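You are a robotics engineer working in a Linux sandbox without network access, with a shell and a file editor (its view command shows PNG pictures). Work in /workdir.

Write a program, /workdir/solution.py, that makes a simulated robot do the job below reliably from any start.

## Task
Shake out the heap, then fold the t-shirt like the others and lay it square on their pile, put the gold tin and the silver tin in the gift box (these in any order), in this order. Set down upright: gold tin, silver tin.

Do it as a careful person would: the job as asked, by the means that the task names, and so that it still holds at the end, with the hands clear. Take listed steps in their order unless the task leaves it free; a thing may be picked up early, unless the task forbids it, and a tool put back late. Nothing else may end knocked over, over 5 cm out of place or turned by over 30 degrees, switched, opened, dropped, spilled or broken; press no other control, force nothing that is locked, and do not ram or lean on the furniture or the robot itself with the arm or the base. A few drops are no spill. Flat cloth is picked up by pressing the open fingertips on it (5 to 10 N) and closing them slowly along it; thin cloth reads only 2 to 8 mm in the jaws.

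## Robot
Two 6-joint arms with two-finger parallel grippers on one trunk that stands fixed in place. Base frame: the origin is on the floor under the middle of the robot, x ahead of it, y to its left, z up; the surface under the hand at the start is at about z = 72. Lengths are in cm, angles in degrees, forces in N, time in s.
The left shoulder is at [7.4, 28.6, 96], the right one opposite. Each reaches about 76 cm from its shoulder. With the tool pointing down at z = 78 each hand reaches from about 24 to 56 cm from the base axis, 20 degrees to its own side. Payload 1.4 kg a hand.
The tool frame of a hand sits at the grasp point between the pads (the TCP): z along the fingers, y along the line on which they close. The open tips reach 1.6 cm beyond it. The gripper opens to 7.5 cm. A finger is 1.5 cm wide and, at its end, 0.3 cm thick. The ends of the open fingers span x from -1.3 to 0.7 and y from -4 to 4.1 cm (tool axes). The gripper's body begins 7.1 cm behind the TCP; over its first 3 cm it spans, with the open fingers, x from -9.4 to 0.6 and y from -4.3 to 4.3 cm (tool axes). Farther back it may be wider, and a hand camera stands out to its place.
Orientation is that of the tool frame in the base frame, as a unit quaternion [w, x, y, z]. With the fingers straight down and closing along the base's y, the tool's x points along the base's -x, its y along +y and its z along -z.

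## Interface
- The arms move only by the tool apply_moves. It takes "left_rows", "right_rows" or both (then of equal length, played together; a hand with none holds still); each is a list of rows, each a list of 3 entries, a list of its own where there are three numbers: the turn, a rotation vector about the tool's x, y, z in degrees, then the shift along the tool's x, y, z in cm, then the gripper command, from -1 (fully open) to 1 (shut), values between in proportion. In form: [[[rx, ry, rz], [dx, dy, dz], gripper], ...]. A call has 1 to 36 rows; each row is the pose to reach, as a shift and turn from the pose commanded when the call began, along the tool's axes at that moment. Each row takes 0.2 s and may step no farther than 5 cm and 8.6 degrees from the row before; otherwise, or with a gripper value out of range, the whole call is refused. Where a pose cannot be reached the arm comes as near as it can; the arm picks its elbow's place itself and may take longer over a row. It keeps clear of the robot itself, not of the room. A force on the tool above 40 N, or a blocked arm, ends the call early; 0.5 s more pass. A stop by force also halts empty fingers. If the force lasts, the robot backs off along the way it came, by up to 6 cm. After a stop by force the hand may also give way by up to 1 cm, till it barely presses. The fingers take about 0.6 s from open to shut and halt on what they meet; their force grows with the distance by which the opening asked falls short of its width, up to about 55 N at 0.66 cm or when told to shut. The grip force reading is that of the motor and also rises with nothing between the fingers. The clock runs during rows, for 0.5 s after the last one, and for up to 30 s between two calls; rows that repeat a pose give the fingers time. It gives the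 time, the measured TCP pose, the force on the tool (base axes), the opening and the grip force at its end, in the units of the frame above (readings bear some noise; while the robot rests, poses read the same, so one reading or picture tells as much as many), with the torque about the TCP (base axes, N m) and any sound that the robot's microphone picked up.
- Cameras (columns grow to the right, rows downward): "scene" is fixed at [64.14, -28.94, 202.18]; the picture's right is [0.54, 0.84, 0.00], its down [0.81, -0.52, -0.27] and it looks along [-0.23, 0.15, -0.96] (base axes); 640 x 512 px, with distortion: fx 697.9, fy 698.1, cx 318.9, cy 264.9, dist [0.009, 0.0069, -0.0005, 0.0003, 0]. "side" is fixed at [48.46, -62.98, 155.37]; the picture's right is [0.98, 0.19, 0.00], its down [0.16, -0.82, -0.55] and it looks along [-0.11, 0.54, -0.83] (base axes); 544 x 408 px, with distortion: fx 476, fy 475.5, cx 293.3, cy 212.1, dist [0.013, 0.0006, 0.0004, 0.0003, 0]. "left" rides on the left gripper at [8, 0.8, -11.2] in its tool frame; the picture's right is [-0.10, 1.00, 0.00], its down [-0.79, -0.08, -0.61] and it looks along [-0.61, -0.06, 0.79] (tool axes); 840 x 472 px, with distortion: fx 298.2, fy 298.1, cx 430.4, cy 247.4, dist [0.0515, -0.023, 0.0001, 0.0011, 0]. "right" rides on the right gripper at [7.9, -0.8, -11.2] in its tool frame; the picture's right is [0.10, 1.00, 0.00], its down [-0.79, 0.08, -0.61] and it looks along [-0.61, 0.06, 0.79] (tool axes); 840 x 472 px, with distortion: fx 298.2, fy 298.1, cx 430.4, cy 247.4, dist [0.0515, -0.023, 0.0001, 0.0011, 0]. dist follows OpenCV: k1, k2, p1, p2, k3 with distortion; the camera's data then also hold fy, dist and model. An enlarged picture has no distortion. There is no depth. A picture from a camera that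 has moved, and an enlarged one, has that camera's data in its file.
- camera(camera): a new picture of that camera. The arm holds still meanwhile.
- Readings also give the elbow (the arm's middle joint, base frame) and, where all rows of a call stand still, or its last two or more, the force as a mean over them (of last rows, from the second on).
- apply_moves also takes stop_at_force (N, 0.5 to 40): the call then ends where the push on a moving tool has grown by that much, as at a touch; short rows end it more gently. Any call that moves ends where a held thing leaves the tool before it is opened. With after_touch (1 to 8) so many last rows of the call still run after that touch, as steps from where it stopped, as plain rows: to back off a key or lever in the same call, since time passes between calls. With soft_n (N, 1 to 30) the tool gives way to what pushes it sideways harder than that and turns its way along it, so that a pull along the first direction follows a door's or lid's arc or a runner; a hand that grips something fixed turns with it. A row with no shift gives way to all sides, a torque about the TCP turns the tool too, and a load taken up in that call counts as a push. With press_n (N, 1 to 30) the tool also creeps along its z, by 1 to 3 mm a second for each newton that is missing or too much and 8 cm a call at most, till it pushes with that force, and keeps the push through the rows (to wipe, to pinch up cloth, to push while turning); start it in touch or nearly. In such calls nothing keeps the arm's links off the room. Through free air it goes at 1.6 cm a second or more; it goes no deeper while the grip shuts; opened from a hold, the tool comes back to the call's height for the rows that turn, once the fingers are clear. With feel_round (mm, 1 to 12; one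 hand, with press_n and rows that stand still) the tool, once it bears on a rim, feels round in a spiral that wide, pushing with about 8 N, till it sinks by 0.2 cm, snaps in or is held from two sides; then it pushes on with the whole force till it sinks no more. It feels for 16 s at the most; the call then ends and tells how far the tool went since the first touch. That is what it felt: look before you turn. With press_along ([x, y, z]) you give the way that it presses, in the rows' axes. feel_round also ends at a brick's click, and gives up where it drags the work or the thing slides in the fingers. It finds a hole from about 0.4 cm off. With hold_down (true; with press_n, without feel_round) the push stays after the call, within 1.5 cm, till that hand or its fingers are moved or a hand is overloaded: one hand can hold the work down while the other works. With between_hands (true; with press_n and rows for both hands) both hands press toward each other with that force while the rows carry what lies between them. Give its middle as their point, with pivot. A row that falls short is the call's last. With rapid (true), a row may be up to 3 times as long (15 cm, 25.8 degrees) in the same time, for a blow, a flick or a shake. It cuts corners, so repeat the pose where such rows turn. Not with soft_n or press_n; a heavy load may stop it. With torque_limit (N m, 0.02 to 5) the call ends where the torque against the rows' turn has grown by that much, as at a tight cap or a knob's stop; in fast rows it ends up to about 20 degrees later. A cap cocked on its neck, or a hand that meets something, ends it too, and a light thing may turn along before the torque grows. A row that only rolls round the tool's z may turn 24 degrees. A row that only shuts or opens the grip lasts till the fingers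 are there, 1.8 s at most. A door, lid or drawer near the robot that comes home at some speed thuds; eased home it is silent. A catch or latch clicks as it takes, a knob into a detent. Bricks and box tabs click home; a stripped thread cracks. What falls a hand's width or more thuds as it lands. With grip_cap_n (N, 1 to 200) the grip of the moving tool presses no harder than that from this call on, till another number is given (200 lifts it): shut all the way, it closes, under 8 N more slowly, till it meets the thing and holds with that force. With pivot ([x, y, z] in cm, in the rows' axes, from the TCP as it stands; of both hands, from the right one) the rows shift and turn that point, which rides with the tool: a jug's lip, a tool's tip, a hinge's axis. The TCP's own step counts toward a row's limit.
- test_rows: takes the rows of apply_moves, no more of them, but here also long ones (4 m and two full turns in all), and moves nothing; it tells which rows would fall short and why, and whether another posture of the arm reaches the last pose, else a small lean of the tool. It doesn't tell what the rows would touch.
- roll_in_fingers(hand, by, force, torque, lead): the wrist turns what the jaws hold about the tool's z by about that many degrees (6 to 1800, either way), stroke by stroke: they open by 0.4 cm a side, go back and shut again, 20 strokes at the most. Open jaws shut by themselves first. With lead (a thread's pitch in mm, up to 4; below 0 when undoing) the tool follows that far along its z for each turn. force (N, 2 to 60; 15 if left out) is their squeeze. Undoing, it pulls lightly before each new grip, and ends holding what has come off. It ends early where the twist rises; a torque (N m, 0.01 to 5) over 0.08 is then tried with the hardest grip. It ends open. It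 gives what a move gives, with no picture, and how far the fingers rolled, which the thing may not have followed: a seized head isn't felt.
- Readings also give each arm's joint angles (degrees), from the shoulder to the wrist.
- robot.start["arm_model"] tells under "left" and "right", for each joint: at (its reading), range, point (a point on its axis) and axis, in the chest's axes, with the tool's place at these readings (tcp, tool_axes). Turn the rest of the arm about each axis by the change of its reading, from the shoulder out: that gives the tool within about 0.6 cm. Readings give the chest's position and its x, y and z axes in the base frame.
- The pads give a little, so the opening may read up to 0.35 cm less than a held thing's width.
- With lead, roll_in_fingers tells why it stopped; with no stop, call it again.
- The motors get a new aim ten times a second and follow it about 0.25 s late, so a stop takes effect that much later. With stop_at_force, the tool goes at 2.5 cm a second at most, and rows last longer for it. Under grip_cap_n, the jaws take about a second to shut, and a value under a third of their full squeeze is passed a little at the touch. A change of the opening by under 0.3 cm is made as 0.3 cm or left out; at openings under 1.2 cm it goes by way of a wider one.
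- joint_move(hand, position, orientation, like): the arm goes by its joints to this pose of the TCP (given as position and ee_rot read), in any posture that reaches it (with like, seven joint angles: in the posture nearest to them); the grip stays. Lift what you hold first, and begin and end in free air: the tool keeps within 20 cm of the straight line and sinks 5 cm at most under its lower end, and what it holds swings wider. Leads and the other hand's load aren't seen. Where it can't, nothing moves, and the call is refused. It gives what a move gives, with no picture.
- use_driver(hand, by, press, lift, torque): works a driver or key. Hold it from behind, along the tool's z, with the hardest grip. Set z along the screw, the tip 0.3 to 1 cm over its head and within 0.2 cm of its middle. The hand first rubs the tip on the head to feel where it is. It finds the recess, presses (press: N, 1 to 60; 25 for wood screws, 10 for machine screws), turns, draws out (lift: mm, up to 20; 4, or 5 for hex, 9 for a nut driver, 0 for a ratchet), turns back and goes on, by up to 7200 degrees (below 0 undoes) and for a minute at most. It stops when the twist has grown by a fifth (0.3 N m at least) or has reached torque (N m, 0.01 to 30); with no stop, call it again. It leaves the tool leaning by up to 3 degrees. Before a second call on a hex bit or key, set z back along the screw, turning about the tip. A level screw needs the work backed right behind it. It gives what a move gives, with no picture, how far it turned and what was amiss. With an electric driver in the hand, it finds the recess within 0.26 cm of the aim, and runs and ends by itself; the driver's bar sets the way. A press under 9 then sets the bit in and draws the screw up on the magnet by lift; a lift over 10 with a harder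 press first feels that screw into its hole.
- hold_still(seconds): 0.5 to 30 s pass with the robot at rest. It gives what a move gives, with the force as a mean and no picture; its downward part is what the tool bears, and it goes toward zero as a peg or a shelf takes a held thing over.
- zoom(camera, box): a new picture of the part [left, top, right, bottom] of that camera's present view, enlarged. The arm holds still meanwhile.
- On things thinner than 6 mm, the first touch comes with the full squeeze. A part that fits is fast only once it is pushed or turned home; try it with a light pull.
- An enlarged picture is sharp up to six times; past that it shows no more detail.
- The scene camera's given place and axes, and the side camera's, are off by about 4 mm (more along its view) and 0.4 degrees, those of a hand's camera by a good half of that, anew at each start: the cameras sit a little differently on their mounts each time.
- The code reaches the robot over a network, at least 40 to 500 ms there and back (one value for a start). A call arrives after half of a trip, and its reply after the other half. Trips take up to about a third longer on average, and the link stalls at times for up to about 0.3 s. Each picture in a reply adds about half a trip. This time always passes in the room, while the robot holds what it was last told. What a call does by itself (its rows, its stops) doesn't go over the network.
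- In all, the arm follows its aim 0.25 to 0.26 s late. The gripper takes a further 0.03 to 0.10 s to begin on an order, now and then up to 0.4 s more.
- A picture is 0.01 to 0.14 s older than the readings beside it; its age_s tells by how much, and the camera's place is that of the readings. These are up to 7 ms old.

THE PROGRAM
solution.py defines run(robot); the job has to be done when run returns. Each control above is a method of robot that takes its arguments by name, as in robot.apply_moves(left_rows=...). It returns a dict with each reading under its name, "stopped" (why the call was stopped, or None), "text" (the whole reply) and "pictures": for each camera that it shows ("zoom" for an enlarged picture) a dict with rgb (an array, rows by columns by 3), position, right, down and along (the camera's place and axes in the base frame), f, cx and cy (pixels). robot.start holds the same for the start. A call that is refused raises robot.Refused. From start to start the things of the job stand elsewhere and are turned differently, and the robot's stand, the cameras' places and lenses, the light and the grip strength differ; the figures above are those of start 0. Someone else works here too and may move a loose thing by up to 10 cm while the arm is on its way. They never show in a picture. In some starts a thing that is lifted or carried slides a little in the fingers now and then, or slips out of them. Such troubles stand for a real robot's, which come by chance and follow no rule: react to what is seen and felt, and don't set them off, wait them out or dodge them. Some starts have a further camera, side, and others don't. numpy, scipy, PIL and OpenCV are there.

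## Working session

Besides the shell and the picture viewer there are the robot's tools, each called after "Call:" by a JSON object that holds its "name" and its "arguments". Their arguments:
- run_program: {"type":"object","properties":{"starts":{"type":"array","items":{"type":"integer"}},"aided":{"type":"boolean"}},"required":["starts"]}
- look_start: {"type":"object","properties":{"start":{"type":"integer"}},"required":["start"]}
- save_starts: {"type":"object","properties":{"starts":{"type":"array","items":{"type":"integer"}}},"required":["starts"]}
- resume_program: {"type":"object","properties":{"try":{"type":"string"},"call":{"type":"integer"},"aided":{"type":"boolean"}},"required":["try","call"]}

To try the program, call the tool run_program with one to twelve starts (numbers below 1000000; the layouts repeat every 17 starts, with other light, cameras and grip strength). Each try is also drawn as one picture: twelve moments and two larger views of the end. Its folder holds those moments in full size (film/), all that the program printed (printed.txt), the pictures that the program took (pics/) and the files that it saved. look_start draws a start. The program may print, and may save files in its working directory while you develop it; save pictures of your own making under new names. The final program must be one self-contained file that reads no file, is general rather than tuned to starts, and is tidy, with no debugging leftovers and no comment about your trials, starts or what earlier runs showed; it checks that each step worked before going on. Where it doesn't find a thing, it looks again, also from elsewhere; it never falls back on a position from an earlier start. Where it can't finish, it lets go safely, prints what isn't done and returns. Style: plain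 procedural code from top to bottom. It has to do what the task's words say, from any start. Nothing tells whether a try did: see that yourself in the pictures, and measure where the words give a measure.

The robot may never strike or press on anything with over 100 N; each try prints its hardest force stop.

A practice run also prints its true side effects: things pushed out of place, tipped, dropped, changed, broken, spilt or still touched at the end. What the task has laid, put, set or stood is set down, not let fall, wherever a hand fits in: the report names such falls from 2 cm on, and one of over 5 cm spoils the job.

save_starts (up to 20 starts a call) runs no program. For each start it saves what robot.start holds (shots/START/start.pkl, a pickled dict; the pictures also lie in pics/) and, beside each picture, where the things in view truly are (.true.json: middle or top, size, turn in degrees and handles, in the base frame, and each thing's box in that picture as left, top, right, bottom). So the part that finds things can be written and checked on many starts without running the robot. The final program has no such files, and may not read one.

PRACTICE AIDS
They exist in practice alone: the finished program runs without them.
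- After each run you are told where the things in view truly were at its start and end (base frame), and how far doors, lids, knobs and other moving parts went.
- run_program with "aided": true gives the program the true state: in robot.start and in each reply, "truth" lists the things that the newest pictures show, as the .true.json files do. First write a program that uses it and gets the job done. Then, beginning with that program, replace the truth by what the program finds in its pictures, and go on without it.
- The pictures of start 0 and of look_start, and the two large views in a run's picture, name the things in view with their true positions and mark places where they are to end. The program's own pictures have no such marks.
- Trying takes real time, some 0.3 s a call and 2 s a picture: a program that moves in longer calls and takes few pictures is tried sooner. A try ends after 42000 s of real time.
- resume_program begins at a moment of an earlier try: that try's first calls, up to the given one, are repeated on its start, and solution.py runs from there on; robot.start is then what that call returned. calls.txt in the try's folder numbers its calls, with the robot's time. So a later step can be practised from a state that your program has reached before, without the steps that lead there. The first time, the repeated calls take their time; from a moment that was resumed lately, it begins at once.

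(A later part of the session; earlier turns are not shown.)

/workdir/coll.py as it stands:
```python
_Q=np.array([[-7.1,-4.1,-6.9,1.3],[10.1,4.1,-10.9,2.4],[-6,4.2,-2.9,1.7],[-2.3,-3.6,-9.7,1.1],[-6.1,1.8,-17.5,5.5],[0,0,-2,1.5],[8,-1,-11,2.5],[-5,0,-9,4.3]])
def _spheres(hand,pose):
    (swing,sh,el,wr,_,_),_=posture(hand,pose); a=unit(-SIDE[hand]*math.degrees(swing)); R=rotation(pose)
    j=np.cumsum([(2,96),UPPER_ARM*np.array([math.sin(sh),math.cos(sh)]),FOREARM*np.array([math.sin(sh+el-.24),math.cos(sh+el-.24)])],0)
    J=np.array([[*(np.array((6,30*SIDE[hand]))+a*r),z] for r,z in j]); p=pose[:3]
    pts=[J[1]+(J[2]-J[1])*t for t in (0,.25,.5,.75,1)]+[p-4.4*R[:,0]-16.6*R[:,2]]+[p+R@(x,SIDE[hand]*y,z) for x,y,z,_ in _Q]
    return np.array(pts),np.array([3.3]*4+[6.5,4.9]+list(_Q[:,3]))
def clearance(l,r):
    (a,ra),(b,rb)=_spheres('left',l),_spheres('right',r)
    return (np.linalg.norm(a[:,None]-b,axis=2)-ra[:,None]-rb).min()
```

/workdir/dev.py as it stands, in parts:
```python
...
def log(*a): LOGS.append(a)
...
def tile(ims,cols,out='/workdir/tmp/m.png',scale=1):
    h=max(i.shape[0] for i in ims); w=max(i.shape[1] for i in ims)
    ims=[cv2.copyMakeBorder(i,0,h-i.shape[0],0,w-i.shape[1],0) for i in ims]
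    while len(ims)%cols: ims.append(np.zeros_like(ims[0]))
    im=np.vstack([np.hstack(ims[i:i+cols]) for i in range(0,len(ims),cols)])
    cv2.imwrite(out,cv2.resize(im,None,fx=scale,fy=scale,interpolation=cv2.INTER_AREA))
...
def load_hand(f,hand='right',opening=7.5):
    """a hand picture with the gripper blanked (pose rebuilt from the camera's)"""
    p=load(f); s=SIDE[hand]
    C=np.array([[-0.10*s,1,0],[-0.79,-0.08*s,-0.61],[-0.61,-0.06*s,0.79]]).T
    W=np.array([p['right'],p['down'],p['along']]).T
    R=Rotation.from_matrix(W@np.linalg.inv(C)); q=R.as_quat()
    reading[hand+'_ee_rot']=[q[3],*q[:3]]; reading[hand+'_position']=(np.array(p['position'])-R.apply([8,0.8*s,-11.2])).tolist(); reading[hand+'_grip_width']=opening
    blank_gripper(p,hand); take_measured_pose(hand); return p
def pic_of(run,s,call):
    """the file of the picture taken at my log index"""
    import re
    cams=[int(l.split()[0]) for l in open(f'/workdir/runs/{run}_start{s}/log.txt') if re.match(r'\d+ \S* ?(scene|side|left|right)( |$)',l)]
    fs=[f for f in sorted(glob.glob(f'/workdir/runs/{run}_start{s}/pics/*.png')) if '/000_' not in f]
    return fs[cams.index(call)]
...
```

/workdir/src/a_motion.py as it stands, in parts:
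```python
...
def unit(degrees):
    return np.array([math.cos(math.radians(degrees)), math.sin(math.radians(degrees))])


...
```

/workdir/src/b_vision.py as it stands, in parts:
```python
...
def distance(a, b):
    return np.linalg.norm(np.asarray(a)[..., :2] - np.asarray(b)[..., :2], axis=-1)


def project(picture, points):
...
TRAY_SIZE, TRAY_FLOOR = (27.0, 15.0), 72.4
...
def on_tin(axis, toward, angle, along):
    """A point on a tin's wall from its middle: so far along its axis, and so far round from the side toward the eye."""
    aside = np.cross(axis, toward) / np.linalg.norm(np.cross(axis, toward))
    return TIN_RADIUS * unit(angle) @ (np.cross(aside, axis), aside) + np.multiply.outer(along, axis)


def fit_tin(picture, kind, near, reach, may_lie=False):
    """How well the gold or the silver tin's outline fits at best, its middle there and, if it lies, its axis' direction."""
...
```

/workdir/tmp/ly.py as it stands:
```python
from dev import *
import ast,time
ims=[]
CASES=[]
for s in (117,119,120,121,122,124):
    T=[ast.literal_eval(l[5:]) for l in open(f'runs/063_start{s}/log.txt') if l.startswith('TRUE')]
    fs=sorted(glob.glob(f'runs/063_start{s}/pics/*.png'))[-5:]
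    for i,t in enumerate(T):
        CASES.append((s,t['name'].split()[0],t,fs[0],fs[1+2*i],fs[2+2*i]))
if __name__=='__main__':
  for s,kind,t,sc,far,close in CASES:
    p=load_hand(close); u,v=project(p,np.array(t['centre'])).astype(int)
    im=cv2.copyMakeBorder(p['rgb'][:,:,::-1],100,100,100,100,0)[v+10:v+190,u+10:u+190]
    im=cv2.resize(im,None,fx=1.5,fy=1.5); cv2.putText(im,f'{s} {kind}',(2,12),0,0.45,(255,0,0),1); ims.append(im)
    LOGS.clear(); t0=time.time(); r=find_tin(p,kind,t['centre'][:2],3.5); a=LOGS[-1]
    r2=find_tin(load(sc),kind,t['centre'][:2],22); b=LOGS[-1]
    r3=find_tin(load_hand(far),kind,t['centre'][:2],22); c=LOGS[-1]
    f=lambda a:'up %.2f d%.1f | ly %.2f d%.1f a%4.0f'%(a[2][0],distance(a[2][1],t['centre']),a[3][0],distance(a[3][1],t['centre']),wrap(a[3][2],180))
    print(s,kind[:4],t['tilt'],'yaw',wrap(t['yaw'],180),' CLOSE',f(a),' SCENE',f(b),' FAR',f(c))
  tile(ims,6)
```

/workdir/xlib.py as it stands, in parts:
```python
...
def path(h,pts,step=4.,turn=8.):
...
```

Call:
{"name": "run_program", "arguments": {"starts": [107,108,110,111,112,113,117,105], "aided": true}}

```text
start 107: the program ran to its end; ended at 240 s after 131 calls; force stops 2, the hardest at 64 N; side effects: gold tin was let fall 4 cm into its place; picture: runs/064_start107/film.png
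truly, at the start (base frame, cm): teal promo t-shirt middle [50.2, -28.9, 75.5], its own corners (two of the hem, then the upper outer ends) [[44.1, -31.4, 72.1], [49.2, -26.6, 72.1], [61.0, -29.9, 72.1], [52.5, -32.8, 72.1]], the middle of its top edge [51.7, -31.1, 79.6], 17% lying open; gold tin middle [39.6, 11.5, 75.3], turned -79.0 degrees; gift box top [53.5, 10.4, 72.8], turned -79.0 degrees; silver tin middle [41.0, 4.3, 75.3], turned -79.0 degrees; barcode reader clear key middle [36.6, 38.8, 76.3], slid to -0.0 (shut 0.0, open 0.2); barcode reader power key middle [38.0, 41.2, 76.3], slid to -0.0 (shut 0.0, open 0.2); barcode reader middle [39.0, 39.0, 74.2], turned -30.0 degrees; strawberry wafer pack middle [57.0, 53.5, 73.1], turned -86.0 degrees; gift tray middle [47.6, 9.3, 72.5], turned -79.0 degrees
truly, at the end (base frame, cm): teal promo t-shirt middle [50.1, -28.9, 75.5], its own corners (two of the hem, then the upper outer ends) [[44.1, -31.4, 72.1], [49.2, -26.6, 72.1], [61.0, -29.9, 72.1], [52.5, -32.8, 72.1]], the middle of its top edge [51.6, -31.2, 79.6], 17% lying open; gold tin middle [47.6, 5.2, 74.8], turned 40.0 degrees; gift box top [49.9, 8.3, 72.8], turned -77.0 degrees; silver tin middle [50.6, 8.2, 75.7], turned -100.0 degrees; barcode reader clear key middle [36.6, 38.8, 76.3], slid to -0.0 (shut 0.0, open 0.2); barcode reader power key middle [38.0, 41.2, 76.3], slid to -0.0 (shut 0.0, open 0.2); barcode reader middle [39.0, 39.0, 74.2], turned -30.0 degrees; folded teal t-shirt middle [52.3, -65.0, 77.8], turned -70.0 degrees; folded teal t-shirt middle [52.7, -64.3, 75.7], turned -69.0 degrees; folded teal t-shirt middle [52.4, -64.8, 73.6], turned -71.0 degrees; t-shirt board middle [52.3, -65.0, 72.3], turned -70.0 degrees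; strawberry wafer pack middle [57.0, 53.5, 73.1], turned -86.0 degrees
truly, parts that move: barcode reader clear key slides from 0 (shut) to 2 (open) mm: -0 at the start, -0 to -0 on the way, -0 at the end; barcode reader power key slides from 0 (shut) to 2 (open) mm: -0 at the start, -0 to -0 on the way, -0 at the end

start 108: the program ran to its end; ended at 133 s after 75 calls; force stops 0; side effects: silver gift tin was dropped, not set down; gold gift tin was dropped, not set down; gold tin was let fall 6 cm into its place; silver tin was let fall 6 cm into its place; picture: runs/064_start108/film.png
truly, at the start (base frame, cm): teal promo t-shirt middle [52.7, -37.9, 75.6], its own corners (two of the hem, then the upper outer ends) [[53.1, -30.6, 72.3], [54.8, -39.1, 74.0], [42.6, -39.5, 72.1], [60.4, -32.5, 72.1]], the middle of its top edge [47.9, -47.2, 72.3], 16% lying open; gold tin middle [36.8, 6.5, 75.3], turned -94.0 degrees; gift box top [50.0, 1.8, 72.8], turned -94.0 degrees; silver tin middle [36.3, -0.9, 75.3], turned -94.0 degrees; gift tray middle [44.1, 2.3, 72.5], turned -94.0 degrees; barcode reader clear key middle [36.6, 28.8, 76.3], slid to -0.0 (shut 0.0, open 0.2); gift box middle [50.0, 1.8, 74.9], turned -94.0 degrees; barcode reader power key middle [38.0, 31.2, 76.3], slid to -0.0 (shut 0.0, open 0.2); barcode reader middle [39.0, 29.0, 74.2], turned -30.0 degrees
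truly, at the end (base frame, cm): teal promo t-shirt middle [52.7, -37.9, 75.6], its own corners (two of the hem, then the upper outer ends) [[53.1, -30.6, 72.3], [54.8, -39.1, 74.0], [42.6, -39.5, 72.1], [60.4, -32.5, 72.1]], the middle of its top edge [47.9, -47.2, 72.3], 16% lying open; gold tin middle [53.9, -1.1, 75.7], turned 133.0 degrees; gift box top [51.0, 1.4, 72.8], turned -94.0 degrees; silver tin middle [33.0, -1.4, 74.7], turned -40.0 degrees; barcode reader power key middle [38.0, 31.2, 76.3], slid to -0.0 (shut 0.0, open 0.2); barcode reader clear key middle [36.6, 28.8, 76.3], slid to -0.0 (shut 0.0, open 0.2); barcode reader middle [39.0, 29.0, 74.2], turned -30.0 degrees; folded teal t-shirt middle [49.8, -68.2, 77.8], turned -80.0 degrees; folded teal t-shirt middle [50.4, -67.1, 75.7], turned -79.0 degrees; folded teal t-shirt middle [50.0, -67.8, 73.6], turned -82.0 degrees; strawberry wafer pack middle [57.0, 43.5, 73.1], turned -86.0 degrees; t-shirt board middle [49.8, -68.3, 72.3], turned -80.0 degrees
truly, parts that move: barcode reader clear key slides from 0 (shut) to 2 (open) mm: -0 at the start, -0 to -0 on the way, -0 at the end; barcode reader power key slides from 0 (shut) to 2 (open) mm: -0 at the start, -0 to -0 on the way, -0 at the end
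Not done: silver; the silver tin was not found standing.

start 110: the program ran to its end; ended at 188 s after 106 calls; force stops 1, the hardest at 40 N; side effects: none; picture: runs/064_start110/film.png
truly, at the start (base frame, cm): teal promo t-shirt middle [52.7, -47.9, 75.6], its own corners (two of the hem, then the upper outer ends) [[53.1, -40.6, 72.3], [54.8, -49.1, 74.0], [42.6, -49.5, 72.1], [60.4, -42.5, 72.1]], the middle of its top edge [47.9, -57.2, 72.3], 16% lying open; gold tin middle [37.7, -3.2, 75.3], turned -84.0 degrees; gift box top [51.5, -5.5, 72.8], turned -84.0 degrees; silver tin middle [38.5, -10.6, 75.3], turned -84.0 degrees; barcode reader clear key middle [36.6, 18.8, 76.3], slid to -0.0 (shut 0.0, open 0.2); barcode reader power key middle [38.0, 21.2, 76.3], slid to -0.0 (shut 0.0, open 0.2); gift tray middle [45.5, -6.1, 72.5], turned -84.0 degrees; barcode reader middle [39.0, 19.0, 74.2], turned -30.0 degrees; gift box middle [51.5, -5.5, 74.9], turned -84.0 degrees
truly, at the end (base frame, cm): teal promo t-shirt middle [52.7, -47.9, 75.6], its own corners (two of the hem, then the upper outer ends) [[53.1, -40.6, 72.3], [54.8, -49.1, 74.0], [42.6, -49.5, 72.1], [60.4, -42.5, 72.1]], the middle of its top edge [47.9, -57.2, 72.3], 16% lying open; gold tin middle [54.3, -5.0, 75.7], turned -83.0 degrees; gift box top [51.9, -5.7, 72.8], turned -86.0 degrees; silver tin middle [38.4, -32.5, 74.9], turned -109.0 degrees; barcode reader power key middle [38.0, 21.2, 76.3], slid to -0.0 (shut 0.0, open 0.2); barcode reader clear key middle [36.6, 18.8, 76.3], slid to -0.0 (shut 0.0, open 0.2); barcode reader middle [39.0, 19.0, 74.2], turned -30.0 degrees; strawberry wafer pack middle [57.0, 33.5, 73.1], turned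 -86.0 degrees; folded teal t-shirt middle [46.0, -79.8, 77.8], turned -92.0 degrees; folded teal t-shirt middle [46.4, -79.3, 75.7], turned -90.0 degrees; folded teal t-shirt middle [45.8, -80.2, 73.6], turned -93.0 degrees
truly, parts that move: barcode reader clear key slides from 0 (shut) to 2 (open) mm: -0 at the start, -0 to -0 on the way, -0 at the end; barcode reader power key slides from 0 (shut) to 2 (open) mm: -0 at the start, -0 to -0 on the way, -0 at the end
Not done: silver; the silver tin was not found standing.

start 111: the program ran to its end; ended at 110 s after 72 calls; force stops 0; side effects: silver gift tin was dropped, not set down; silver tin was let fall 6 cm into its place; picture: runs/064_start111/film.png
truly, at the start (base frame, cm): teal promo t-shirt middle [40.2, -33.9, 75.5], its own corners (two of the hem, then the upper outer ends) [[34.1, -36.4, 72.1], [39.2, -31.6, 72.1], [51.0, -34.9, 72.1], [42.5, -37.8, 72.1]], the middle of its top edge [41.7, -36.1, 79.6], 17% lying open; gold tin middle [27.5, 11.6, 75.3], turned -81.0 degrees; gift box top [41.5, 10.0, 72.8], turned -81.0 degrees; silver tin middle [28.7, 4.3, 75.3], turned -81.0 degrees; barcode reader power key middle [28.0, 36.2, 76.3], slid to -0.0 (shut 0.0, open 0.2); barcode reader clear key middle [26.6, 33.8, 76.3], slid to -0.0 (shut 0.0, open 0.2); barcode reader middle [29.0, 34.0, 74.2], turned -30.0 degrees; strawberry wafer pack middle [47.0, 48.5, 73.1], turned -86.0 degrees; gift tray middle [35.5, 9.1, 72.5], turned -81.0 degrees; gift box middle [41.5, 10.0, 74.9], turned -81.0 degrees
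truly, at the end (base frame, cm): teal promo t-shirt middle [40.2, -33.9, 75.5], its own corners (two of the hem, then the upper outer ends) [[34.1, -36.4, 72.1], [39.2, -31.6, 72.1], [51.0, -34.9, 72.1], [42.5, -37.8, 72.1]], the middle of its top edge [41.7, -36.1, 79.6], 17% lying open; gold tin middle [44.1, 9.0, 75.7], turned -165.0 degrees; gift box top [41.6, 10.2, 72.8], turned -81.0 degrees; silver tin middle [33.2, 8.7, 74.4], turned -165.0 degrees; barcode reader power key middle [28.0, 36.2, 76.3], slid to -0.0 (shut 0.0, open 0.2); barcode reader clear key middle [26.6, 33.8, 76.3], slid to -0.0 (shut 0.0, open 0.2); barcode reader middle [29.0, 34.0, 74.2], turned -30.0 degrees; folded teal t-shirt middle [41.8, -69.1, 77.8], turned -111.0 degrees; folded teal t-shirt middle [42.4, -69.0, 75.7], turned -110.0 degrees; strawberry wafer pack middle [47.0, 48.5, 73.1], turned -86.0 degrees; folded teal t-shirt middle [41.6, -69.2, 73.6], turned -113.0 degrees; t-shirt board middle [41.8, -69.2, 72.3], turned -111.0 degrees; gift box middle [41.6, 10.2, 74.9], turned -81.0 degrees; gift tray middle [35.5, 9.1, 72.5], turned -81.0 degrees
truly, parts that move: barcode reader power key slides from 0 (shut) to 2 (open) mm: -0 at the start, -0 to -0 on the way, -0 at the end; barcode reader clear key slides from 0 (shut) to 2 (open) mm: -0 at the start, -0 to -0 on the way, -0 at the end
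Not done: silver; the silver tin was not found standing.

start 112: the program ran to its end; ended at 206 s after 125 calls; force stops 2, the hardest at 48 N; side effects: none; picture: runs/064_start112/film.png
truly, at the start (base frame, cm): teal promo t-shirt middle [52.7, -37.9, 75.6], its own corners (two of the hem, then the upper outer ends) [[53.1, -30.6, 72.3], [54.8, -39.1, 74.0], [42.6, -39.5, 72.1], [60.4, -32.5, 72.1]], the middle of its top edge [47.9, -47.2, 72.3], 16% lying open; gold tin middle [37.2, 4.4, 75.3], turned -83.0 degrees; gift box top [51.1, 2.5, 72.8], turned -83.0 degrees; silver tin middle [38.1, -2.9, 75.3], turned -83.0 degrees; barcode reader power key middle [38.0, 31.2, 76.3], slid to -0.0 (shut 0.0, open 0.2); barcode reader clear key middle [36.6, 28.8, 76.3], slid to -0.0 (shut 0.0, open 0.2); barcode reader middle [39.0, 29.0, 74.2], turned -30.0 degrees; strawberry wafer pack middle [57.0, 43.5, 73.1], turned -86.0 degrees; gift tray middle [45.1, 1.7, 72.5], turned -83.0 degrees; gift box middle [51.1, 2.5, 74.9], turned -83.0 degrees
truly, at the end (base frame, cm): teal promo t-shirt middle [52.7, -37.9, 75.6], its own corners (two of the hem, then the upper outer ends) [[53.1, -30.6, 72.3], [54.8, -39.1, 74.0], [42.6, -39.5, 72.1], [60.4, -32.5, 72.1]], the middle of its top edge [47.9, -47.2, 72.3], 16% lying open; gold tin middle [53.6, 0.8, 75.7], turned -15.0 degrees; gift box top [50.6, 2.2, 72.8], turned -83.0 degrees; silver tin middle [47.7, 3.7, 75.7], turned -61.0 degrees; barcode reader power key middle [38.0, 31.2, 76.3], slid to -0.0 (shut 0.0, open 0.2); barcode reader clear key middle [36.6, 28.8, 76.3], slid to -0.0 (shut 0.0, open 0.2); barcode reader middle [39.0, 29.0, 74.2], turned -30.0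 degrees; folded teal t-shirt middle [50.6, -68.4, 77.8], turned -75.0 degrees; folded teal t-shirt middle [51.1, -67.3, 75.7], turned -74.0 degrees; strawberry wafer pack middle [57.0, 43.5, 73.1], turned -86.0 degrees; folded teal t-shirt middle [50.8, -68.0, 73.6], turned -76.0 degrees; t-shirt board middle [50.6, -68.5, 72.3], turned -75.0 degrees
truly, parts that move: barcode reader power key slides from 0 (shut) to 2 (open) mm: -0 at the start, -0 to -0 on the way, -0 at the end; barcode reader clear key slides from 0 (shut) to 2 (open) mm: -0 at the start, -0 to -0 on the way, -0 at the end

start 113: the program ran to its end; ended at 131 s after 85 calls; force stops 0; side effects: silver gift tin was dropped, not set down; silver tin was let fall 6 cm into its place; picture: runs/064_start113/film.png
truly, at the start (base frame, cm): teal promo t-shirt middle [56.3, -47.1, 75.6], its own corners (two of the hem, then the upper outer ends) [[55.9, -54.5, 72.3], [54.2, -45.9, 74.0], [66.4, -45.6, 72.1], [48.6, -52.5, 72.1]], the middle of its top edge [61.1, -37.8, 72.3], 17% lying open; gold tin middle [42.8, -5.8, 75.3], turned -90.0 degrees; gift box top [56.3, -9.4, 72.8], turned -90.0 degrees; silver tin middle [42.8, -13.2, 75.3], turned -90.0 degrees; barcode reader clear key middle [41.6, 18.8, 76.3], slid to -0.0 (shut 0.0, open 0.2); barcode reader power key middle [43.0, 21.2, 76.3], slid to -0.0 (shut 0.0, open 0.2); barcode reader middle [44.0, 19.0, 74.2], turned -30.0 degrees; gift tray middle [50.3, -9.5, 72.5], turned -90.0 degrees; gift box middle [56.3, -9.4, 74.9], turned -90.0 degrees
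truly, at the end (base frame, cm): teal promo t-shirt middle [56.3, -47.1, 75.6], its own corners (two of the hem, then the upper outer ends) [[55.9, -54.5, 72.3], [54.2, -45.9, 74.0], [66.4, -45.6, 72.1], [48.6, -52.5, 72.1]], the middle of its top edge [61.1, -37.8, 72.3], 17% lying open; gold tin middle [59.7, -8.9, 75.7], turned -116.0 degrees; gift box top [56.0, -10.1, 72.8], turned -91.0 degrees; silver tin middle [46.9, -25.3, 74.0], turned -69.0 degrees; barcode reader power key middle [43.0, 21.2, 76.3], slid to -0.0 (shut 0.0, open 0.2); barcode reader clear key middle [41.6, 18.8, 76.3], slid to -0.0 (shut 0.0, open 0.2); barcode reader middle [44.0, 19.0, 74.2], turned -30.0 degrees
truly, parts that move: barcode reader clear key slides from 0 (shut) to 2 (open) mm: -0 at the start, -0 to -0 on the way, -0 at the end; barcode reader power key slides from 0 (shut) to 2 (open) mm: -0 at the start, -0 to -0 on the way, -0 at the end
Not done: silver; the silver tin was not found standing.

start 117: the program ran to its end; ended at 129 s after 75 calls; force stops 0; side effects: silver gift tin was dropped, not set down; gold tin was let fall 5 cm into its place; silver tin was let fall 6 cm into its place; picture: runs/064_start117/film.png
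truly, at the start (base frame, cm): teal promo t-shirt middle [52.7, -37.9, 75.6], its own corners (two of the hem, then the upper outer ends) [[53.1, -30.6, 72.3], [54.8, -39.1, 74.0], [42.6, -39.5, 72.1], [60.4, -32.5, 72.1]], the middle of its top edge [47.9, -47.2, 72.3], 16% lying open; gold tin middle [36.6, 6.2, 75.3], turned -90.0 degrees; gift box top [50.1, 2.5, 72.8], turned -90.0 degrees; silver tin middle [36.6, -1.2, 75.3], turned -90.0 degrees; gift tray middle [44.1, 2.5, 72.5], turned -90.0 degrees; barcode reader clear key middle [36.6, 28.8, 76.3], slid to -0.0 (shut 0.0, open 0.2); gift box middle [50.1, 2.5, 74.9], turned -90.0 degrees; barcode reader power key middle [38.0, 31.2, 76.3], slid to -0.0 (shut 0.0, open 0.2); barcode reader middle [39.0, 29.0, 74.2], turned -30.0 degrees
truly, at the end (base frame, cm): teal promo t-shirt middle [52.7, -37.9, 75.6], its own corners (two of the hem, then the upper outer ends) [[53.1, -30.6, 72.3], [54.8, -39.1, 74.0], [42.6, -39.5, 72.1], [60.4, -32.5, 72.1]], the middle of its top edge [47.9, -47.2, 72.3], 16% lying open; gold tin middle [52.0, 1.3, 75.7], turned -128.0 degrees; gift box top [50.1, 2.5, 72.8], turned -90.0 degrees; silver tin middle [36.3, -10.0, 74.0], turned 98.0 degrees; barcode reader power key middle [38.0, 31.2, 76.3], slid to -0.0 (shut 0.0, open 0.2); barcode reader clear key middle [36.6, 28.8, 76.3], slid to -0.0 (shut 0.0, open 0.2); barcode reader middle [39.0, 29.0, 74.2], turned -30.0 degrees; folded teal t-shirt middle [48.2, -73.9, 77.8], turned -92.0 degrees; folded teal t-shirt middle [48.6, -73.4, 75.7], turned -90.0 degrees; strawberry wafer pack middle [57.0, 43.5, 73.1], turned -86.0 degrees; folded teal t-shirt middle [48.0, -74.2, 73.6], turned -93.0 degrees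; t-shirt board middle [48.1, -73.9, 72.3], turned -92.0 degrees
truly, parts that move: barcode reader clear key slides from 0 (shut) to 2 (open) mm: -0 at the start, -0 to -0 on the way, -0 at the end; barcode reader power key slides from 0 (shut) to 2 (open) mm: -0 at the start, -0 to -0 on the way, -0 at the end
Not done: silver; the silver tin was not found standing.

start 105: the program crashed; ended at 104 s after 66 calls; force stops 0; side effects: none; picture: runs/064_start105/film.png
truly, at the start (base frame, cm): teal promo t-shirt middle [45.2, -33.9, 75.5], its own corners (two of the hem, then the upper outer ends) [[39.1, -36.4, 72.1], [44.2, -31.6, 72.1], [56.0, -34.9, 72.1], [47.5, -37.8, 72.1]], the middle of its top edge [46.7, -36.1, 79.6], 17% lying open; gold tin middle [33.2, 9.6, 75.3], turned -88.0 degrees; gift box top [46.8, 6.4, 72.8], turned -88.0 degrees; silver tin middle [33.4, 2.2, 75.3], turned -88.0 degrees; gift tray middle [40.8, 6.2, 72.5], turned -88.0 degrees; gift box middle [46.8, 6.4, 74.9], turned -88.0 degrees; barcode reader clear key middle [31.6, 33.8, 76.3], slid to -0.0 (shut 0.0, open 0.2); barcode reader middle [34.0, 34.0, 74.2], turned -30.0 degrees; barcode reader power key middle [33.0, 36.2, 76.3], slid to -0.0 (shut 0.0, open 0.2)
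truly, at the end (base frame, cm): teal promo t-shirt middle [45.2, -33.9, 75.5], its own corners (two of the hem, then the upper outer ends) [[39.1, -36.4, 72.1], [44.2, -31.6, 72.1], [56.0, -34.9, 72.1], [47.5, -37.8, 72.1]], the middle of its top edge [46.7, -36.1, 79.6], 17% lying open; gold tin middle [48.7, 9.3, 75.7], turned -122.0 degrees; gift box top [46.8, 6.5, 72.8], turned -88.0 degrees; silver tin middle [41.6, -16.3, 74.0], turned -94.0 degrees; gift tray middle [40.8, 6.2, 72.5], turned -88.0 degrees; barcode reader power key middle [33.0, 36.2, 76.3], slid to -0.0 (shut 0.0, open 0.2); gift box middle [46.8, 6.5, 74.9], turned -88.0 degrees; barcode reader clear key middle [31.6, 33.8, 76.3], slid to -0.0 (shut 0.0, open 0.2); barcode reader middle [34.0, 34.0, 74.2], turned -30.0 degrees; strawberry wafer pack middle [52.0, 48.5, 73.1], turned -86.0 degrees
truly, parts that move: barcode reader clear key slides from 0 (shut) to 2 (open) mm: -0 at the start, -0 to -0 on the way, -0 at the end; barcode reader power key slides from 0 (shut) to 2 (open) mm: -0 at the start, -0 to -0 on the way, -0 at the end
Not done: silver; a move was cut short.
Traceback (most recent call last):
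  File "solution.py", line 1777, in attempt
    step(robot, *arguments)
    ~~~~^^^^^^^^^^^^^^^^^^^
  File "solution.py", line 940, in put_tin_in_box
    raise_fallen_tin(robot, kind)
    ~~~~~~~~~~~~~~~~^^^^^^^^^^^^^
  File "solution.py", line 933, in raise_fallen_tin
    stand_tin_up(robot)
    ~~~~~~~~~~~~^^^^^^^
  File "solution.py", line 910, in stand_tin_up
    go(robot, lifted(8, 'right'), {'right': shifted(laid, (0, 0, 8))}, {'right': laid}, step=2.5)
    ~~^^^^^^^^^^^^^^^^^^^^^^^^^^^^^^^^^^^^^^^^^^^^^^^^^^^^^^^^^^^^^^^^^^^^^^^^^^^^^^^^^^^^^^^^^^^
  File "solution.py", line 239, in go
    raise Failed('a move was cut short')
<run_path>.Failed: a move was cut short

During handling of the above exception, another exception occurred:

Traceback (most recent call last):
  File "solution.py", line 1894, in run
    try: _run(Spy(robot))
         ~~~~^^^^^^^^^^^^
  File "solution.py", line 1918, in _run
    attempt(robot, kind, put_tin_in_box, kind)
    ~~~~~~~^^^^^^^^^^^^^^^^^^^^^^^^^^^^^^^^^^^
  File "solution.py", line 1782, in attempt
    set_down(robot)
    ~~~~~~~~^^^^^^^
  File "solution.py", line 1177, in set_down
    spot = (47, place['middle'] + 10)
                ~~~~~^^^^^^^^^^
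KeyError: 'middle'
```

```bash
cd /workdir && for s in 107 108 110 111 112 113 117 105; do echo == $s; grep -E "^(TRUE|fallen|lying|lid|TROUBLE)|TEXT" runs/064_start$s/log.txt | sed -E "s/'size'.*'yaw'/yaw/; s/'foot.*//" | cut -c1-170; done
```

```text
== 107
TRUE {'name': 'gold tin', 'centre': [51.5, 9.9, 74.8], yaw: -110.0, 'tilt': 89, 
fallen? gold 0.45 [51.0, 8.8]
lying gold 0.28 [53.0, 10.8] -159.78
fallen? gold 0.42 [50.4, 7.9]
lying gold 0.26 [52.6, 11.0] -51.01
fallen? gold 0.41 [50.4, 7.9]
lying gold 0.31 [53.0, 11.0] -50.13
fallen? gold 0.5 [53.8, 8.2]
lying gold 0.3 [55.7, 10.8] -211.96
fallen? gold 0.44 [50.8, 5.0]
lying gold 0.37 [52.1, 7.8] -61.66
fallen? gold 0.44 [50.6, 6.9]
lying gold 0.45 [52.2, 10.0] -211.23
TRUE {'name': 'silver tin', 'centre': [40.1, 11.3, 74.4], yaw: 83.0, 'tilt': 89, 
fallen? silver 0.51 [39.2, 10.2]
lying silver 0.38 [40.4, 13.0] -189.72
lid -1 -0.9
    TEXT stopped in row 8 (right hand): the force on the tool passed its limit at 49 N (the readings are from after the stopped in row 8 (right hand): the force on the to
    TEXT stopped in row 4 (right hand): the force on the tool passed its limit at 64 N (the readings are from after the stopped in row 4 (right hand): the force on the to
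fallen? silver 0.49 [40.5, -18.0]
lying silver 0.45 [41.5, -16.2] None
fallen? silver 0.48 [40.4, -18.2]
lying silver 0.49 [41.5, -16.2] None
== 108
TRUE {'name': 'gold tin', 'centre': [51.6, 0.2, 75.7], yaw: -168.0, 'tilt': 0, 
TRUE {'name': 'silver tin', 'centre': [33.0, -1.5, 74.7], yaw: -42.0, 'tilt': 84, 
fallen? silver 0.42 [33.0, -0.8]
lying silver 0.51 [33.0, -0.2] -191.73
fallen? silver 0.45 [33.0, -0.8]
lying silver 0.5 [33.2, 0.6] -190.45
fallen? silver 0.44 [33.0, -0.8]
lying silver 0.51 [33.2, 0.5] -190.91
TROUBLE silver the silver tin was not found standing
== 110
TRUE {'name': 'gold tin', 'centre': [38.1, -6.3, 75.3], yaw: -34.0, 'tilt': 0, 
TRUE {'name': 'silver tin', 'centre': [43.6, -19.1, 74.0], yaw: -110.0, 'tilt': 89, 
fallen? silver 0.34 [43.2, -20.8]
lying silver 0.41 [42.4, -21.0] -83.66
fallen? silver 0.4 [41.5, -19.8]
lying silver 0.4 [42.1, -17.5] -173.64
lid -1 -0.05
    TEXT stopped in row 9 (right hand): the force on the tool passed its limit at 40 N (the readings are from after the stopped in row 9 (right hand): the force on the to
fallen? silver 0.46 [44.5, -31.6]
lying silver 0.46 [45.0, -31.0] None
fallen? silver 0.42 [38.0, -33.2]
lying silver 0.47 [38.6, -32.8] None
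fallen? silver 0.43 [38.1, -33.1]
lying silver 0.42 [38.8, -32.6] None
fallen? silver 0.43 [38.1, -33.1]
lying silver 0.47 [38.5, -32.8] None
TROUBLE silver the silver tin was not found standing
== 111
    TEXT  right hand out of reach, approached as far as the arm can: row 10 (row 10: the arm would meet the robot's body; short by 0.3 cm and 9.0 degrees)
    TEXT  right hand out of reach, approached as far as the arm can: row 1 (row 1: the arm would meet the robot's body; short by 0.1 cm and 6.0 degrees)
TRUE {'name': 'gold tin', 'centre': [30.1, 11.1, 75.3], yaw: -117.0, 'tilt': 0, 
TRUE {'name': 'silver tin', 'centre': [33.2, 8.7, 74.4], yaw: -165.0, 'tilt': 89, 
fallen? silver 0.44 [33.4, 8.0]
lying silver 0.38 [32.8, 9.0] None
fallen? silver 0.44 [33.4, 8.0]
lying silver 0.4 [33.0, 8.8] None
fallen? silver 0.44 [33.4, 8.0]
lying silver 0.42 [33.0, 8.9] None
TROUBLE silver the silver tin was not found standing
== 112
TRUE {'name': 'gold tin', 'centre': [49.8, 1.0, 74.8], yaw: -55.0, 'tilt': 89, 
fallen? gold 0.54 [49.9, 2.2]
lying gold 0.53 [50.5, 3.5] -142.69
lid 1 -0.9
fallen? gold 0.25 [38.9, -21.2]
TRUE {'name': 'silver tin', 'centre': [40.9, -18.3, 74.0], yaw: -32.0, 'tilt': 89, 
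fallen? silver 0.39 [40.1, -17.2]
lying silver 0.43 [39.9, -17.8] -88.03
lid -1 1.3
    TEXT stopped in row 10 (right hand): the force on the tool passed its limit at 48 N (the readings are from after th stopped in row 10 (right hand): the force on the t
    TEXT stopped in row 3 (right hand): the force on the tool passed its limit at 45 N (the readings are from after the stopped in row 3 (right hand): the force on the to
    TEXT stopped in row 6 (left hand): the held thing left the tool; the commanded pose is now the measured one stopped in row 6 (left hand): the held thing left the tool
== 113
TRUE {'name': 'gold tin', 'centre': [54.3, -12.3, 74.8], yaw: 0.0, 'tilt': 89, 
fallen? gold 0.47 [55.0, -12.8]
lying gold 0.54 [54.6, -12.3] -89.98
lid -1 0.45
TRUE {'name': 'silver tin', 'centre': [46.9, -25.3, 74.0], yaw: -69.0, 'tilt': 89, 
fallen? silver 0.34 [48.5, -25.8]
lying silver 0.44 [45.9, -26.9] None
fallen? silver 0.33 [48.5, -25.6]
lying silver 0.42 [45.8, -26.8] None
fallen? silver 0.35 [48.5, -25.8]
lying silver 0.46 [45.8, -27.0] None
TROUBLE silver the silver tin was not found standing
== 117
TRUE {'name': 'gold tin', 'centre': [49.6, 2.7, 75.7], yaw: -128.0, 'tilt': 0, 
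TRUE {'name': 'silver tin', 'centre': [37.5, -11.7, 74.0], yaw: -92.0, 'tilt': 89, 
fallen? silver 0.34 [37.2, -11.9]
lying silver 0.46 [37.0, -12.5] -78.72
fallen? silver 0.36 [38.0, -13.2]
lying silver 0.42 [38.8, -12.5] -82.19
fallen? silver 0.4 [35.0, -11.2]
lying silver 0.43 [33.8, -11.2] None
TROUBLE silver the silver tin was not found standing
== 105
TRUE {'name': 'gold tin', 'centre': [45.4, 5.2, 74.8], yaw: -91.0, 'tilt': 89, 
fallen? gold 0.52 [46.0, 5.8]
lying gold 0.51 [45.0, 5.5] -187.53
lid -1 1.25
TRUE {'name': 'silver tin', 'centre': [38.2, -12.2, 74.0], yaw: -26.0, 'tilt': 89, 
fallen? silver 0.31 [40.0, -11.5]
lying silver 0.36 [37.1, -12.0] -121.13
    TEXT stopped in row 10 (right hand): the held thing left the tool; the commanded pose is now the measured one stopped in row 10 (right hand): the held thing left the 
TROUBLE silver a move was cut short
```

```bash
cd /workdir && for s in 107 110 112 105; do echo == $s; grep -E -A1 "^[0-9]+ (take_lying|stand_tin)" runs/064_start$s/log.txt | grep -vE "^--|right$" | sed 's/<raise_fallen_tin//' | cut -c1-140 | head -24; done
```

```text
== 107
20 take_lying_tin t=32/34 r 51.0,8.8,82.0,41,34,0 e0.4,-0.2,1.2 1° F1,1,1 w7.38
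lying gold 0.28 [53.0, 10.8] -159.78
22 take_lying_tin t=35/37 r 53.0,10.8,75.0,41,38,-21 e0.4,1.1,2.0 3° F-2,-1,4 w5.98
23 leave_tin t=36/39 r 53.4,11.8,76.9,41,38,-21 e-0.1,0.2,0.2 3° F-1,-0,3 w7.36
27 take_lying_tin t=47/48 r 50.4,7.9,82.0,40,30,0 e0.1,-0.1,0.7 1° F-3,-3,0 w7.38
lying gold 0.26 [52.6, 11.0] -51.01
33 take_lying_tin t=58/59 r 50.4,7.9,82.0,40,30,0 e0.3,-0.2,0.9 1° F-2,-2,0 w7.38
lying gold 0.31 [53.0, 11.0] -50.13
35 take_lying_tin t=63/63 r 53.0,11.0,75.0,41,30,89 e1.1,1.1,3.3 5° F-2,-2,7 w5.95
36 leave_tin t=64/65 r 54.1,12.1,78.2,41,30,89 e0.5,0.4,0.5 6° F1,-1,6 w7.33
56 take_lying_tin t=100/101 r 53.8,8.2,82.0,39,38,0 e0.5,-0.2,1.0 1° F-1,-1,1 w7.36
lying gold 0.3 [55.7, 10.8] -211.96
58 take_lying_tin t=104/105 r 55.7,10.8,75.0,39,38,-71 e0.1,1.0,5.8 4° F-9,-8,16 w5.95
59 leave_tin t=105/107 r 55.8,11.8,80.7,39,38,-71 e0.4,0.6,0.6 6° F-7,-5,15 w7.33
63 take_lying_tin t=115/116 r 50.8,5.0,82.0,38,28,0 e0.5,-0.3,1.2 1° F0,-1,2 w7.36
lying gold 0.37 [52.1, 7.8] -61.66
65 take_lying_tin t=120/120 r 52.1,7.8,75.0,39,24,79 e0.6,0.8,2.0 3° F-0,-1,3 w5.95
66 leave_tin t=121/122 r 52.7,8.6,76.9,39,24,79 e0.6,0.2,0.4 5° F0,0,5 w7.33
70 take_lying_tin t=132/132 r 50.6,6.9,82.0,40,30,0 e0.6,-0.1,1.1 1° F-0,-0,0 w7.36
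lying gold 0.45 [52.2, 10.0] -211.23
72 take_lying_tin t=136/136 r 52.2,10.0,75.0,41,30,-72 e1.2,2.8,3.6 9° F0,5,6 w5.88
73 leave_tin t=137/138 r 53.5,12.8,78.5,41,32,-72 e0.2,0.5,0.5 10° F2,4,7 w7.18
93 take_lying_tin t=172/173 r 39.2,10.2,82.0,50,16,0 e0.4,-0.1,1.1 1° F1,2,-0 w7.28
lying silver 0.38 [40.4, 13.0] -189.72
== 110
48 take_lying_tin t=79/81 r 43.2,-20.8,82.0,14,0,0 e0.5,-0.2,0.8 1° F-0,0,1 w7.28
lying silver 0.41 [42.4, -21.0] -83.66
50 take_lying_tin t=83/85 r 42.4,-21.0,75.0,14,0,82 e1.0,-0.1,0.4 3° F0,-2,1 w6.11
51 take_lying_tin t=85/88 r 43.4,-21.1,75.3,14,0,82 e-0.6,0.0,-0.5 2° F1,-0,2 w5.81
52 leave_tin t=86/89 r 42.7,-21.1,74.8,14,0,82 e-0.0,0.0,0.0 2° F-1,0,1 w7.22
56 take_lying_tin t=98/98 r 41.5,-19.8,82.0,16,0,0 e0.5,0.2,0.5 1° F0,-1,0 w7.50
lying silver 0.4 [42.1, -17.5] -173.64
58 take_lying_tin t=101/101 r 42.1,-17.5,75.0,19,0,-13 e0.2,-0.3,-0.1 1° F0,-1,1 w6.00
59 take_lying_tin t=103/104 r 42.3,-17.8,74.9,19,0,-13 e-0.2,-0.0,-0.2 1° F0,-0,0 w3.97
60 stand_tin_up t=107/108 r 43.0,-31.0,74.5,11,0,-13 e-0.0,0.2,0.2 1° F0,0,0 w3.97
lid -1 -0.05
62 stand_tin_up t=110/113 r 42.9,-31.0,74.7,-2,50,0 e-1.1,0.1,-0.5 6° F-1,0,3 w5.57
    TEXT stopped in row 9 (right hand): the force on the tool passed its limit at 40 N (the readings are from after the stopped in row 9 (ri
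63 stand_tin_up t=113/115 r 42.9,-31.0,74.5,-2,50,0 e0.2,-0.1,0.2 0° F0,-0,0 w3.98
64 stand_tin_up t=117/120 r 42.9,-31.0,75.5,-2,-22,0 e-0.1,0.0,-0.1 0° F-2,0,-1 w3.98
65 leave_tin t=118/121 r 42.8,-31.0,75.4,-2,-22,0 e0.0,0.0,0.0 0° F-2,1,1 w5.38
69 take_lying_tin t=126/128 r 44.5,-31.6,82.0,-2,0,0 e-0.3,-0.1,1.4 1° F-0,-0,-0 w7.49
lying silver 0.46 [45.0, -31.0] None
82 take_lying_tin t=146/147 r 38.0,-33.2,82.0,-6,0,0 e-0.3,-0.3,0.2 1° F1,-0,1 w7.49
lying silver 0.47 [38.6, -32.8] None
88 take_lying_tin t=155/157 r 38.1,-33.1,82.0,-6,0,0 e0.3,-0.2,0.8 1° F-1,-0,0 w7.49
lying silver 0.42 [38.8, -32.6] None
94 take_lying_tin t=165/167 r 38.1,-33.1,82.0,-6,0,0 e0.4,0.1,0.5 0° F0,-1,1 w7.49
lying silver 0.47 [38.5, -32.8] None
== 112
20 take_lying_tin t=31/32 r 49.9,2.2,82.0,36,22,0 e0.6,-0.3,1.0 1° F1,-0,1 w7.28
lying gold 0.53 [50.5, 3.5] -142.69
22 take_lying_tin t=34/35 r 50.5,3.5,75.0,37,22,0 e0.3,0.1,0.3 1° F-1,-1,2 w5.95
23 take_lying_tin t=36/38 r 50.8,3.6,75.3,37,22,0 e-0.1,0.2,0.0 1° F0,0,2 w3.90
24 stand_tin_up t=40/44 r 42.0,-21.2,74.5,13,22,0 e0.2,-0.4,1.5 2° F-8,-2,22 w3.98
lid 1 -0.9
26 stand_tin_up t=43/47 r 41.1,-21.5,74.7,14,-22,0 e1.5,0.2,-1.5 5° F1,-1,4 w5.56
27 stand_tin_up t=46/50 r 41.1,-21.5,74.5,14,-22,0 e-1.7,-0.2,-1.2 1° F1,0,1 w3.95
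28 stand_tin_up t=50/55 r 41.1,-21.5,75.5,14,50,0 e-0.3,-0.1,0.0 0° F-0,-0,0 w3.95
29 leave_tin t=51/56 r 40.8,-21.5,75.5,14,50,0 e0.0,-0.0,0.0 0° F-0,1,0 w5.36
64 take_lying_tin t=108/115 r 40.1,-17.2,82.0,20,0,0 e0.3,-0.1,0.5 1° F0,0,0 w7.49
lying silver 0.43 [39.9, -17.8] -88.03
66 take_lying_tin t=112/119 r 39.9,-17.8,75.0,20,0,72 e-0.1,-0.1,0.1 1° F0,0,0 w6.01
67 take_lying_tin t=115/122 r 39.7,-17.8,75.0,20,0,72 e-0.1,-0.1,-0.2 1° F-0,0,0 w4.03
68 stand_tin_up t=119/127 r 42.0,-21.2,74.5,-58,0,72 e0.0,0.1,0.4 1° F-0,0,2 w4.00
lid -1 1.3
70 stand_tin_up t=122/131 r 43.2,-20.9,74.7,14,50,0 e-2.4,-0.6,0.4 15° F-0,1,0 w5.59
    TEXT stopped in row 10 (right hand): the force on the tool passed its limit at 48 N (the readings are from after th stopped in row 10 (r
71 stand_tin_up t=124/132 r 43.2,-20.9,74.5,14,50,0 e-2.2,-0.5,0.3 5° F-2,-1,3 w5.17
    TEXT stopped in row 3 (right hand): the force on the tool passed its limit at 45 N (the readings are from after the stopped in row 3 (ri
72 stand_tin_up t=128/137 r 43.2,-20.9,75.5,14,-22,0 e0.7,-0.0,1.4 2° F-2,-1,2 w4.03
73 leave_tin t=128/138 r 43.9,-21.0,76.9,14,-20,0 e-0.8,-0.2,-1.7 1° F1,1,-0 w5.41
== 105
20 take_lying_tin t=30/32 r 46.0,5.8,82.0,42,20,0 e0.5,-0.3,0.8 1° F-2,-2,-0 w7.51
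lying gold 0.51 [45.0, 5.5] -187.53
22 take_lying_tin t=33/36 r 45.0,5.5,75.0,42,12,-50 e-0.2,0.4,0.1 1° F-1,0,2 w6.05
23 take_lying_tin t=36/39 r 44.8,5.9,75.1,42,12,-50 e-0.0,-0.4,-0.1 1° F1,0,4 w4.00
24 stand_tin_up t=40/44 r 40.7,-17.2,74.5,69,12,-50 e0.3,0.3,-0.4 1° F1,-1,0 w4.00
lid -1 1.25
26 stand_tin_up t=42/48 r 41.9,-16.8,74.7,20,50,0 e0.0,-0.1,-0.2 0° F1,-1,1 w5.60
27 stand_tin_up t=45/51 r 41.9,-16.8,74.5,20,50,0 e-0.1,-0.1,-0.1 0° F-0,-0,0 w3.98
28 stand_tin_up t=48/55 r 41.9,-16.8,75.5,20,-22,0 e0.1,-0.0,0.4 1° F-1,-0,1 w3.98
29 leave_tin t=49/56 r 42.0,-16.8,75.9,20,-22,0 e-0.1,0.0,-0.2 1° F-2,-1,-0 w5.36
61 take_lying_tin t=96/106 r 40.0,-11.5,82.0,29,0,0 e0.2,0.0,0.3 1° F2,1,1 w7.27
lying silver 0.36 [37.1, -12.0] -121.13
63 take_lying_tin t=98/109 r 37.1,-12.0,75.0,30,0,29 e0.0,-0.0,0.0 1° F-0,-1,1 w5.98
64 take_lying_tin t=101/112 r 37.2,-12.0,75.0,30,0,29 e-0.1,-0.1,-0.2 1° F0,-1,1 w4.00
65 stand_tin_up t=103/114 r 40.7,-17.2,74.5,-8,0,29 e-0.4,0.3,7.6 1° F-1,-0,0 w2.81
    TEXT stopped in row 10 (right hand): the held thing left the tool; the commanded pose is now the measured one stopped in row 10 (right h
```

```bash
cd /workdir && cat > tmp/ly5.py <<'EOF'
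from dev import *
import sys,re,ast; sys.path.insert(0,'tmp')
from ly import CASES
C=[(s,kind,close,np.array(t['centre'][:2])) for s,kind,t,sc,far,close in CASES if kind=='silver' or s in (117,120)]
for s in (107,108,110,111,112,113,117,105):
    L=open(f'runs/064_start{s}/log.txt').read().split('\n'); last=None
    for i,l in enumerate(L):
        if l.startswith('fallen?'): rough=np.array(ast.literal_eval(l[l.index('['):]))
        if l.startswith('lying'):
            if last is None or distance(last,rough)>1.2: C.append((s,l.split()[1],pic_of('064',s,int(L[i-1].split()[0])),rough))
            last=rough
def draw(p,m,a,col,im):
    axis=np.array([0,0,1] if a is None else [*unit(a),0]); c=np.array([*m,TRAY_FLOOR+(2.9 if a is None else 2.05)])
    for al in (-2.9,2.9):
        P=project(p,[c+on_tin(axis,p['position']-c,an,al) for an in range(0,360,15)]); cv2.polylines(im,[np.int32(P)],True,col,1)
if __name__=='__main__':
  ims=[]
  for s,kind,f,rough in C:
    p=load_hand(f); sc,m,a=fit_tin(p,kind,rough,3,True)
    im=p['rgb'][:,:,::-1].copy(); draw(p,m,a,(0,255,0),im)
    u,v=project(p,np.array([*m,74.5])).astype(int)
    im=cv2.copyMakeBorder(im,100,100,100,100,0)[v:v+200,u:u+200]; cv2.putText(im,'%d %d %.2f'%(len(ims),s,sc),(2,12),0,0.45,(255,0,0),1); ims.append(im)
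  tile(ims,8)
EOF
python3 tmp/ly5.py
```

```text
(no output)
```

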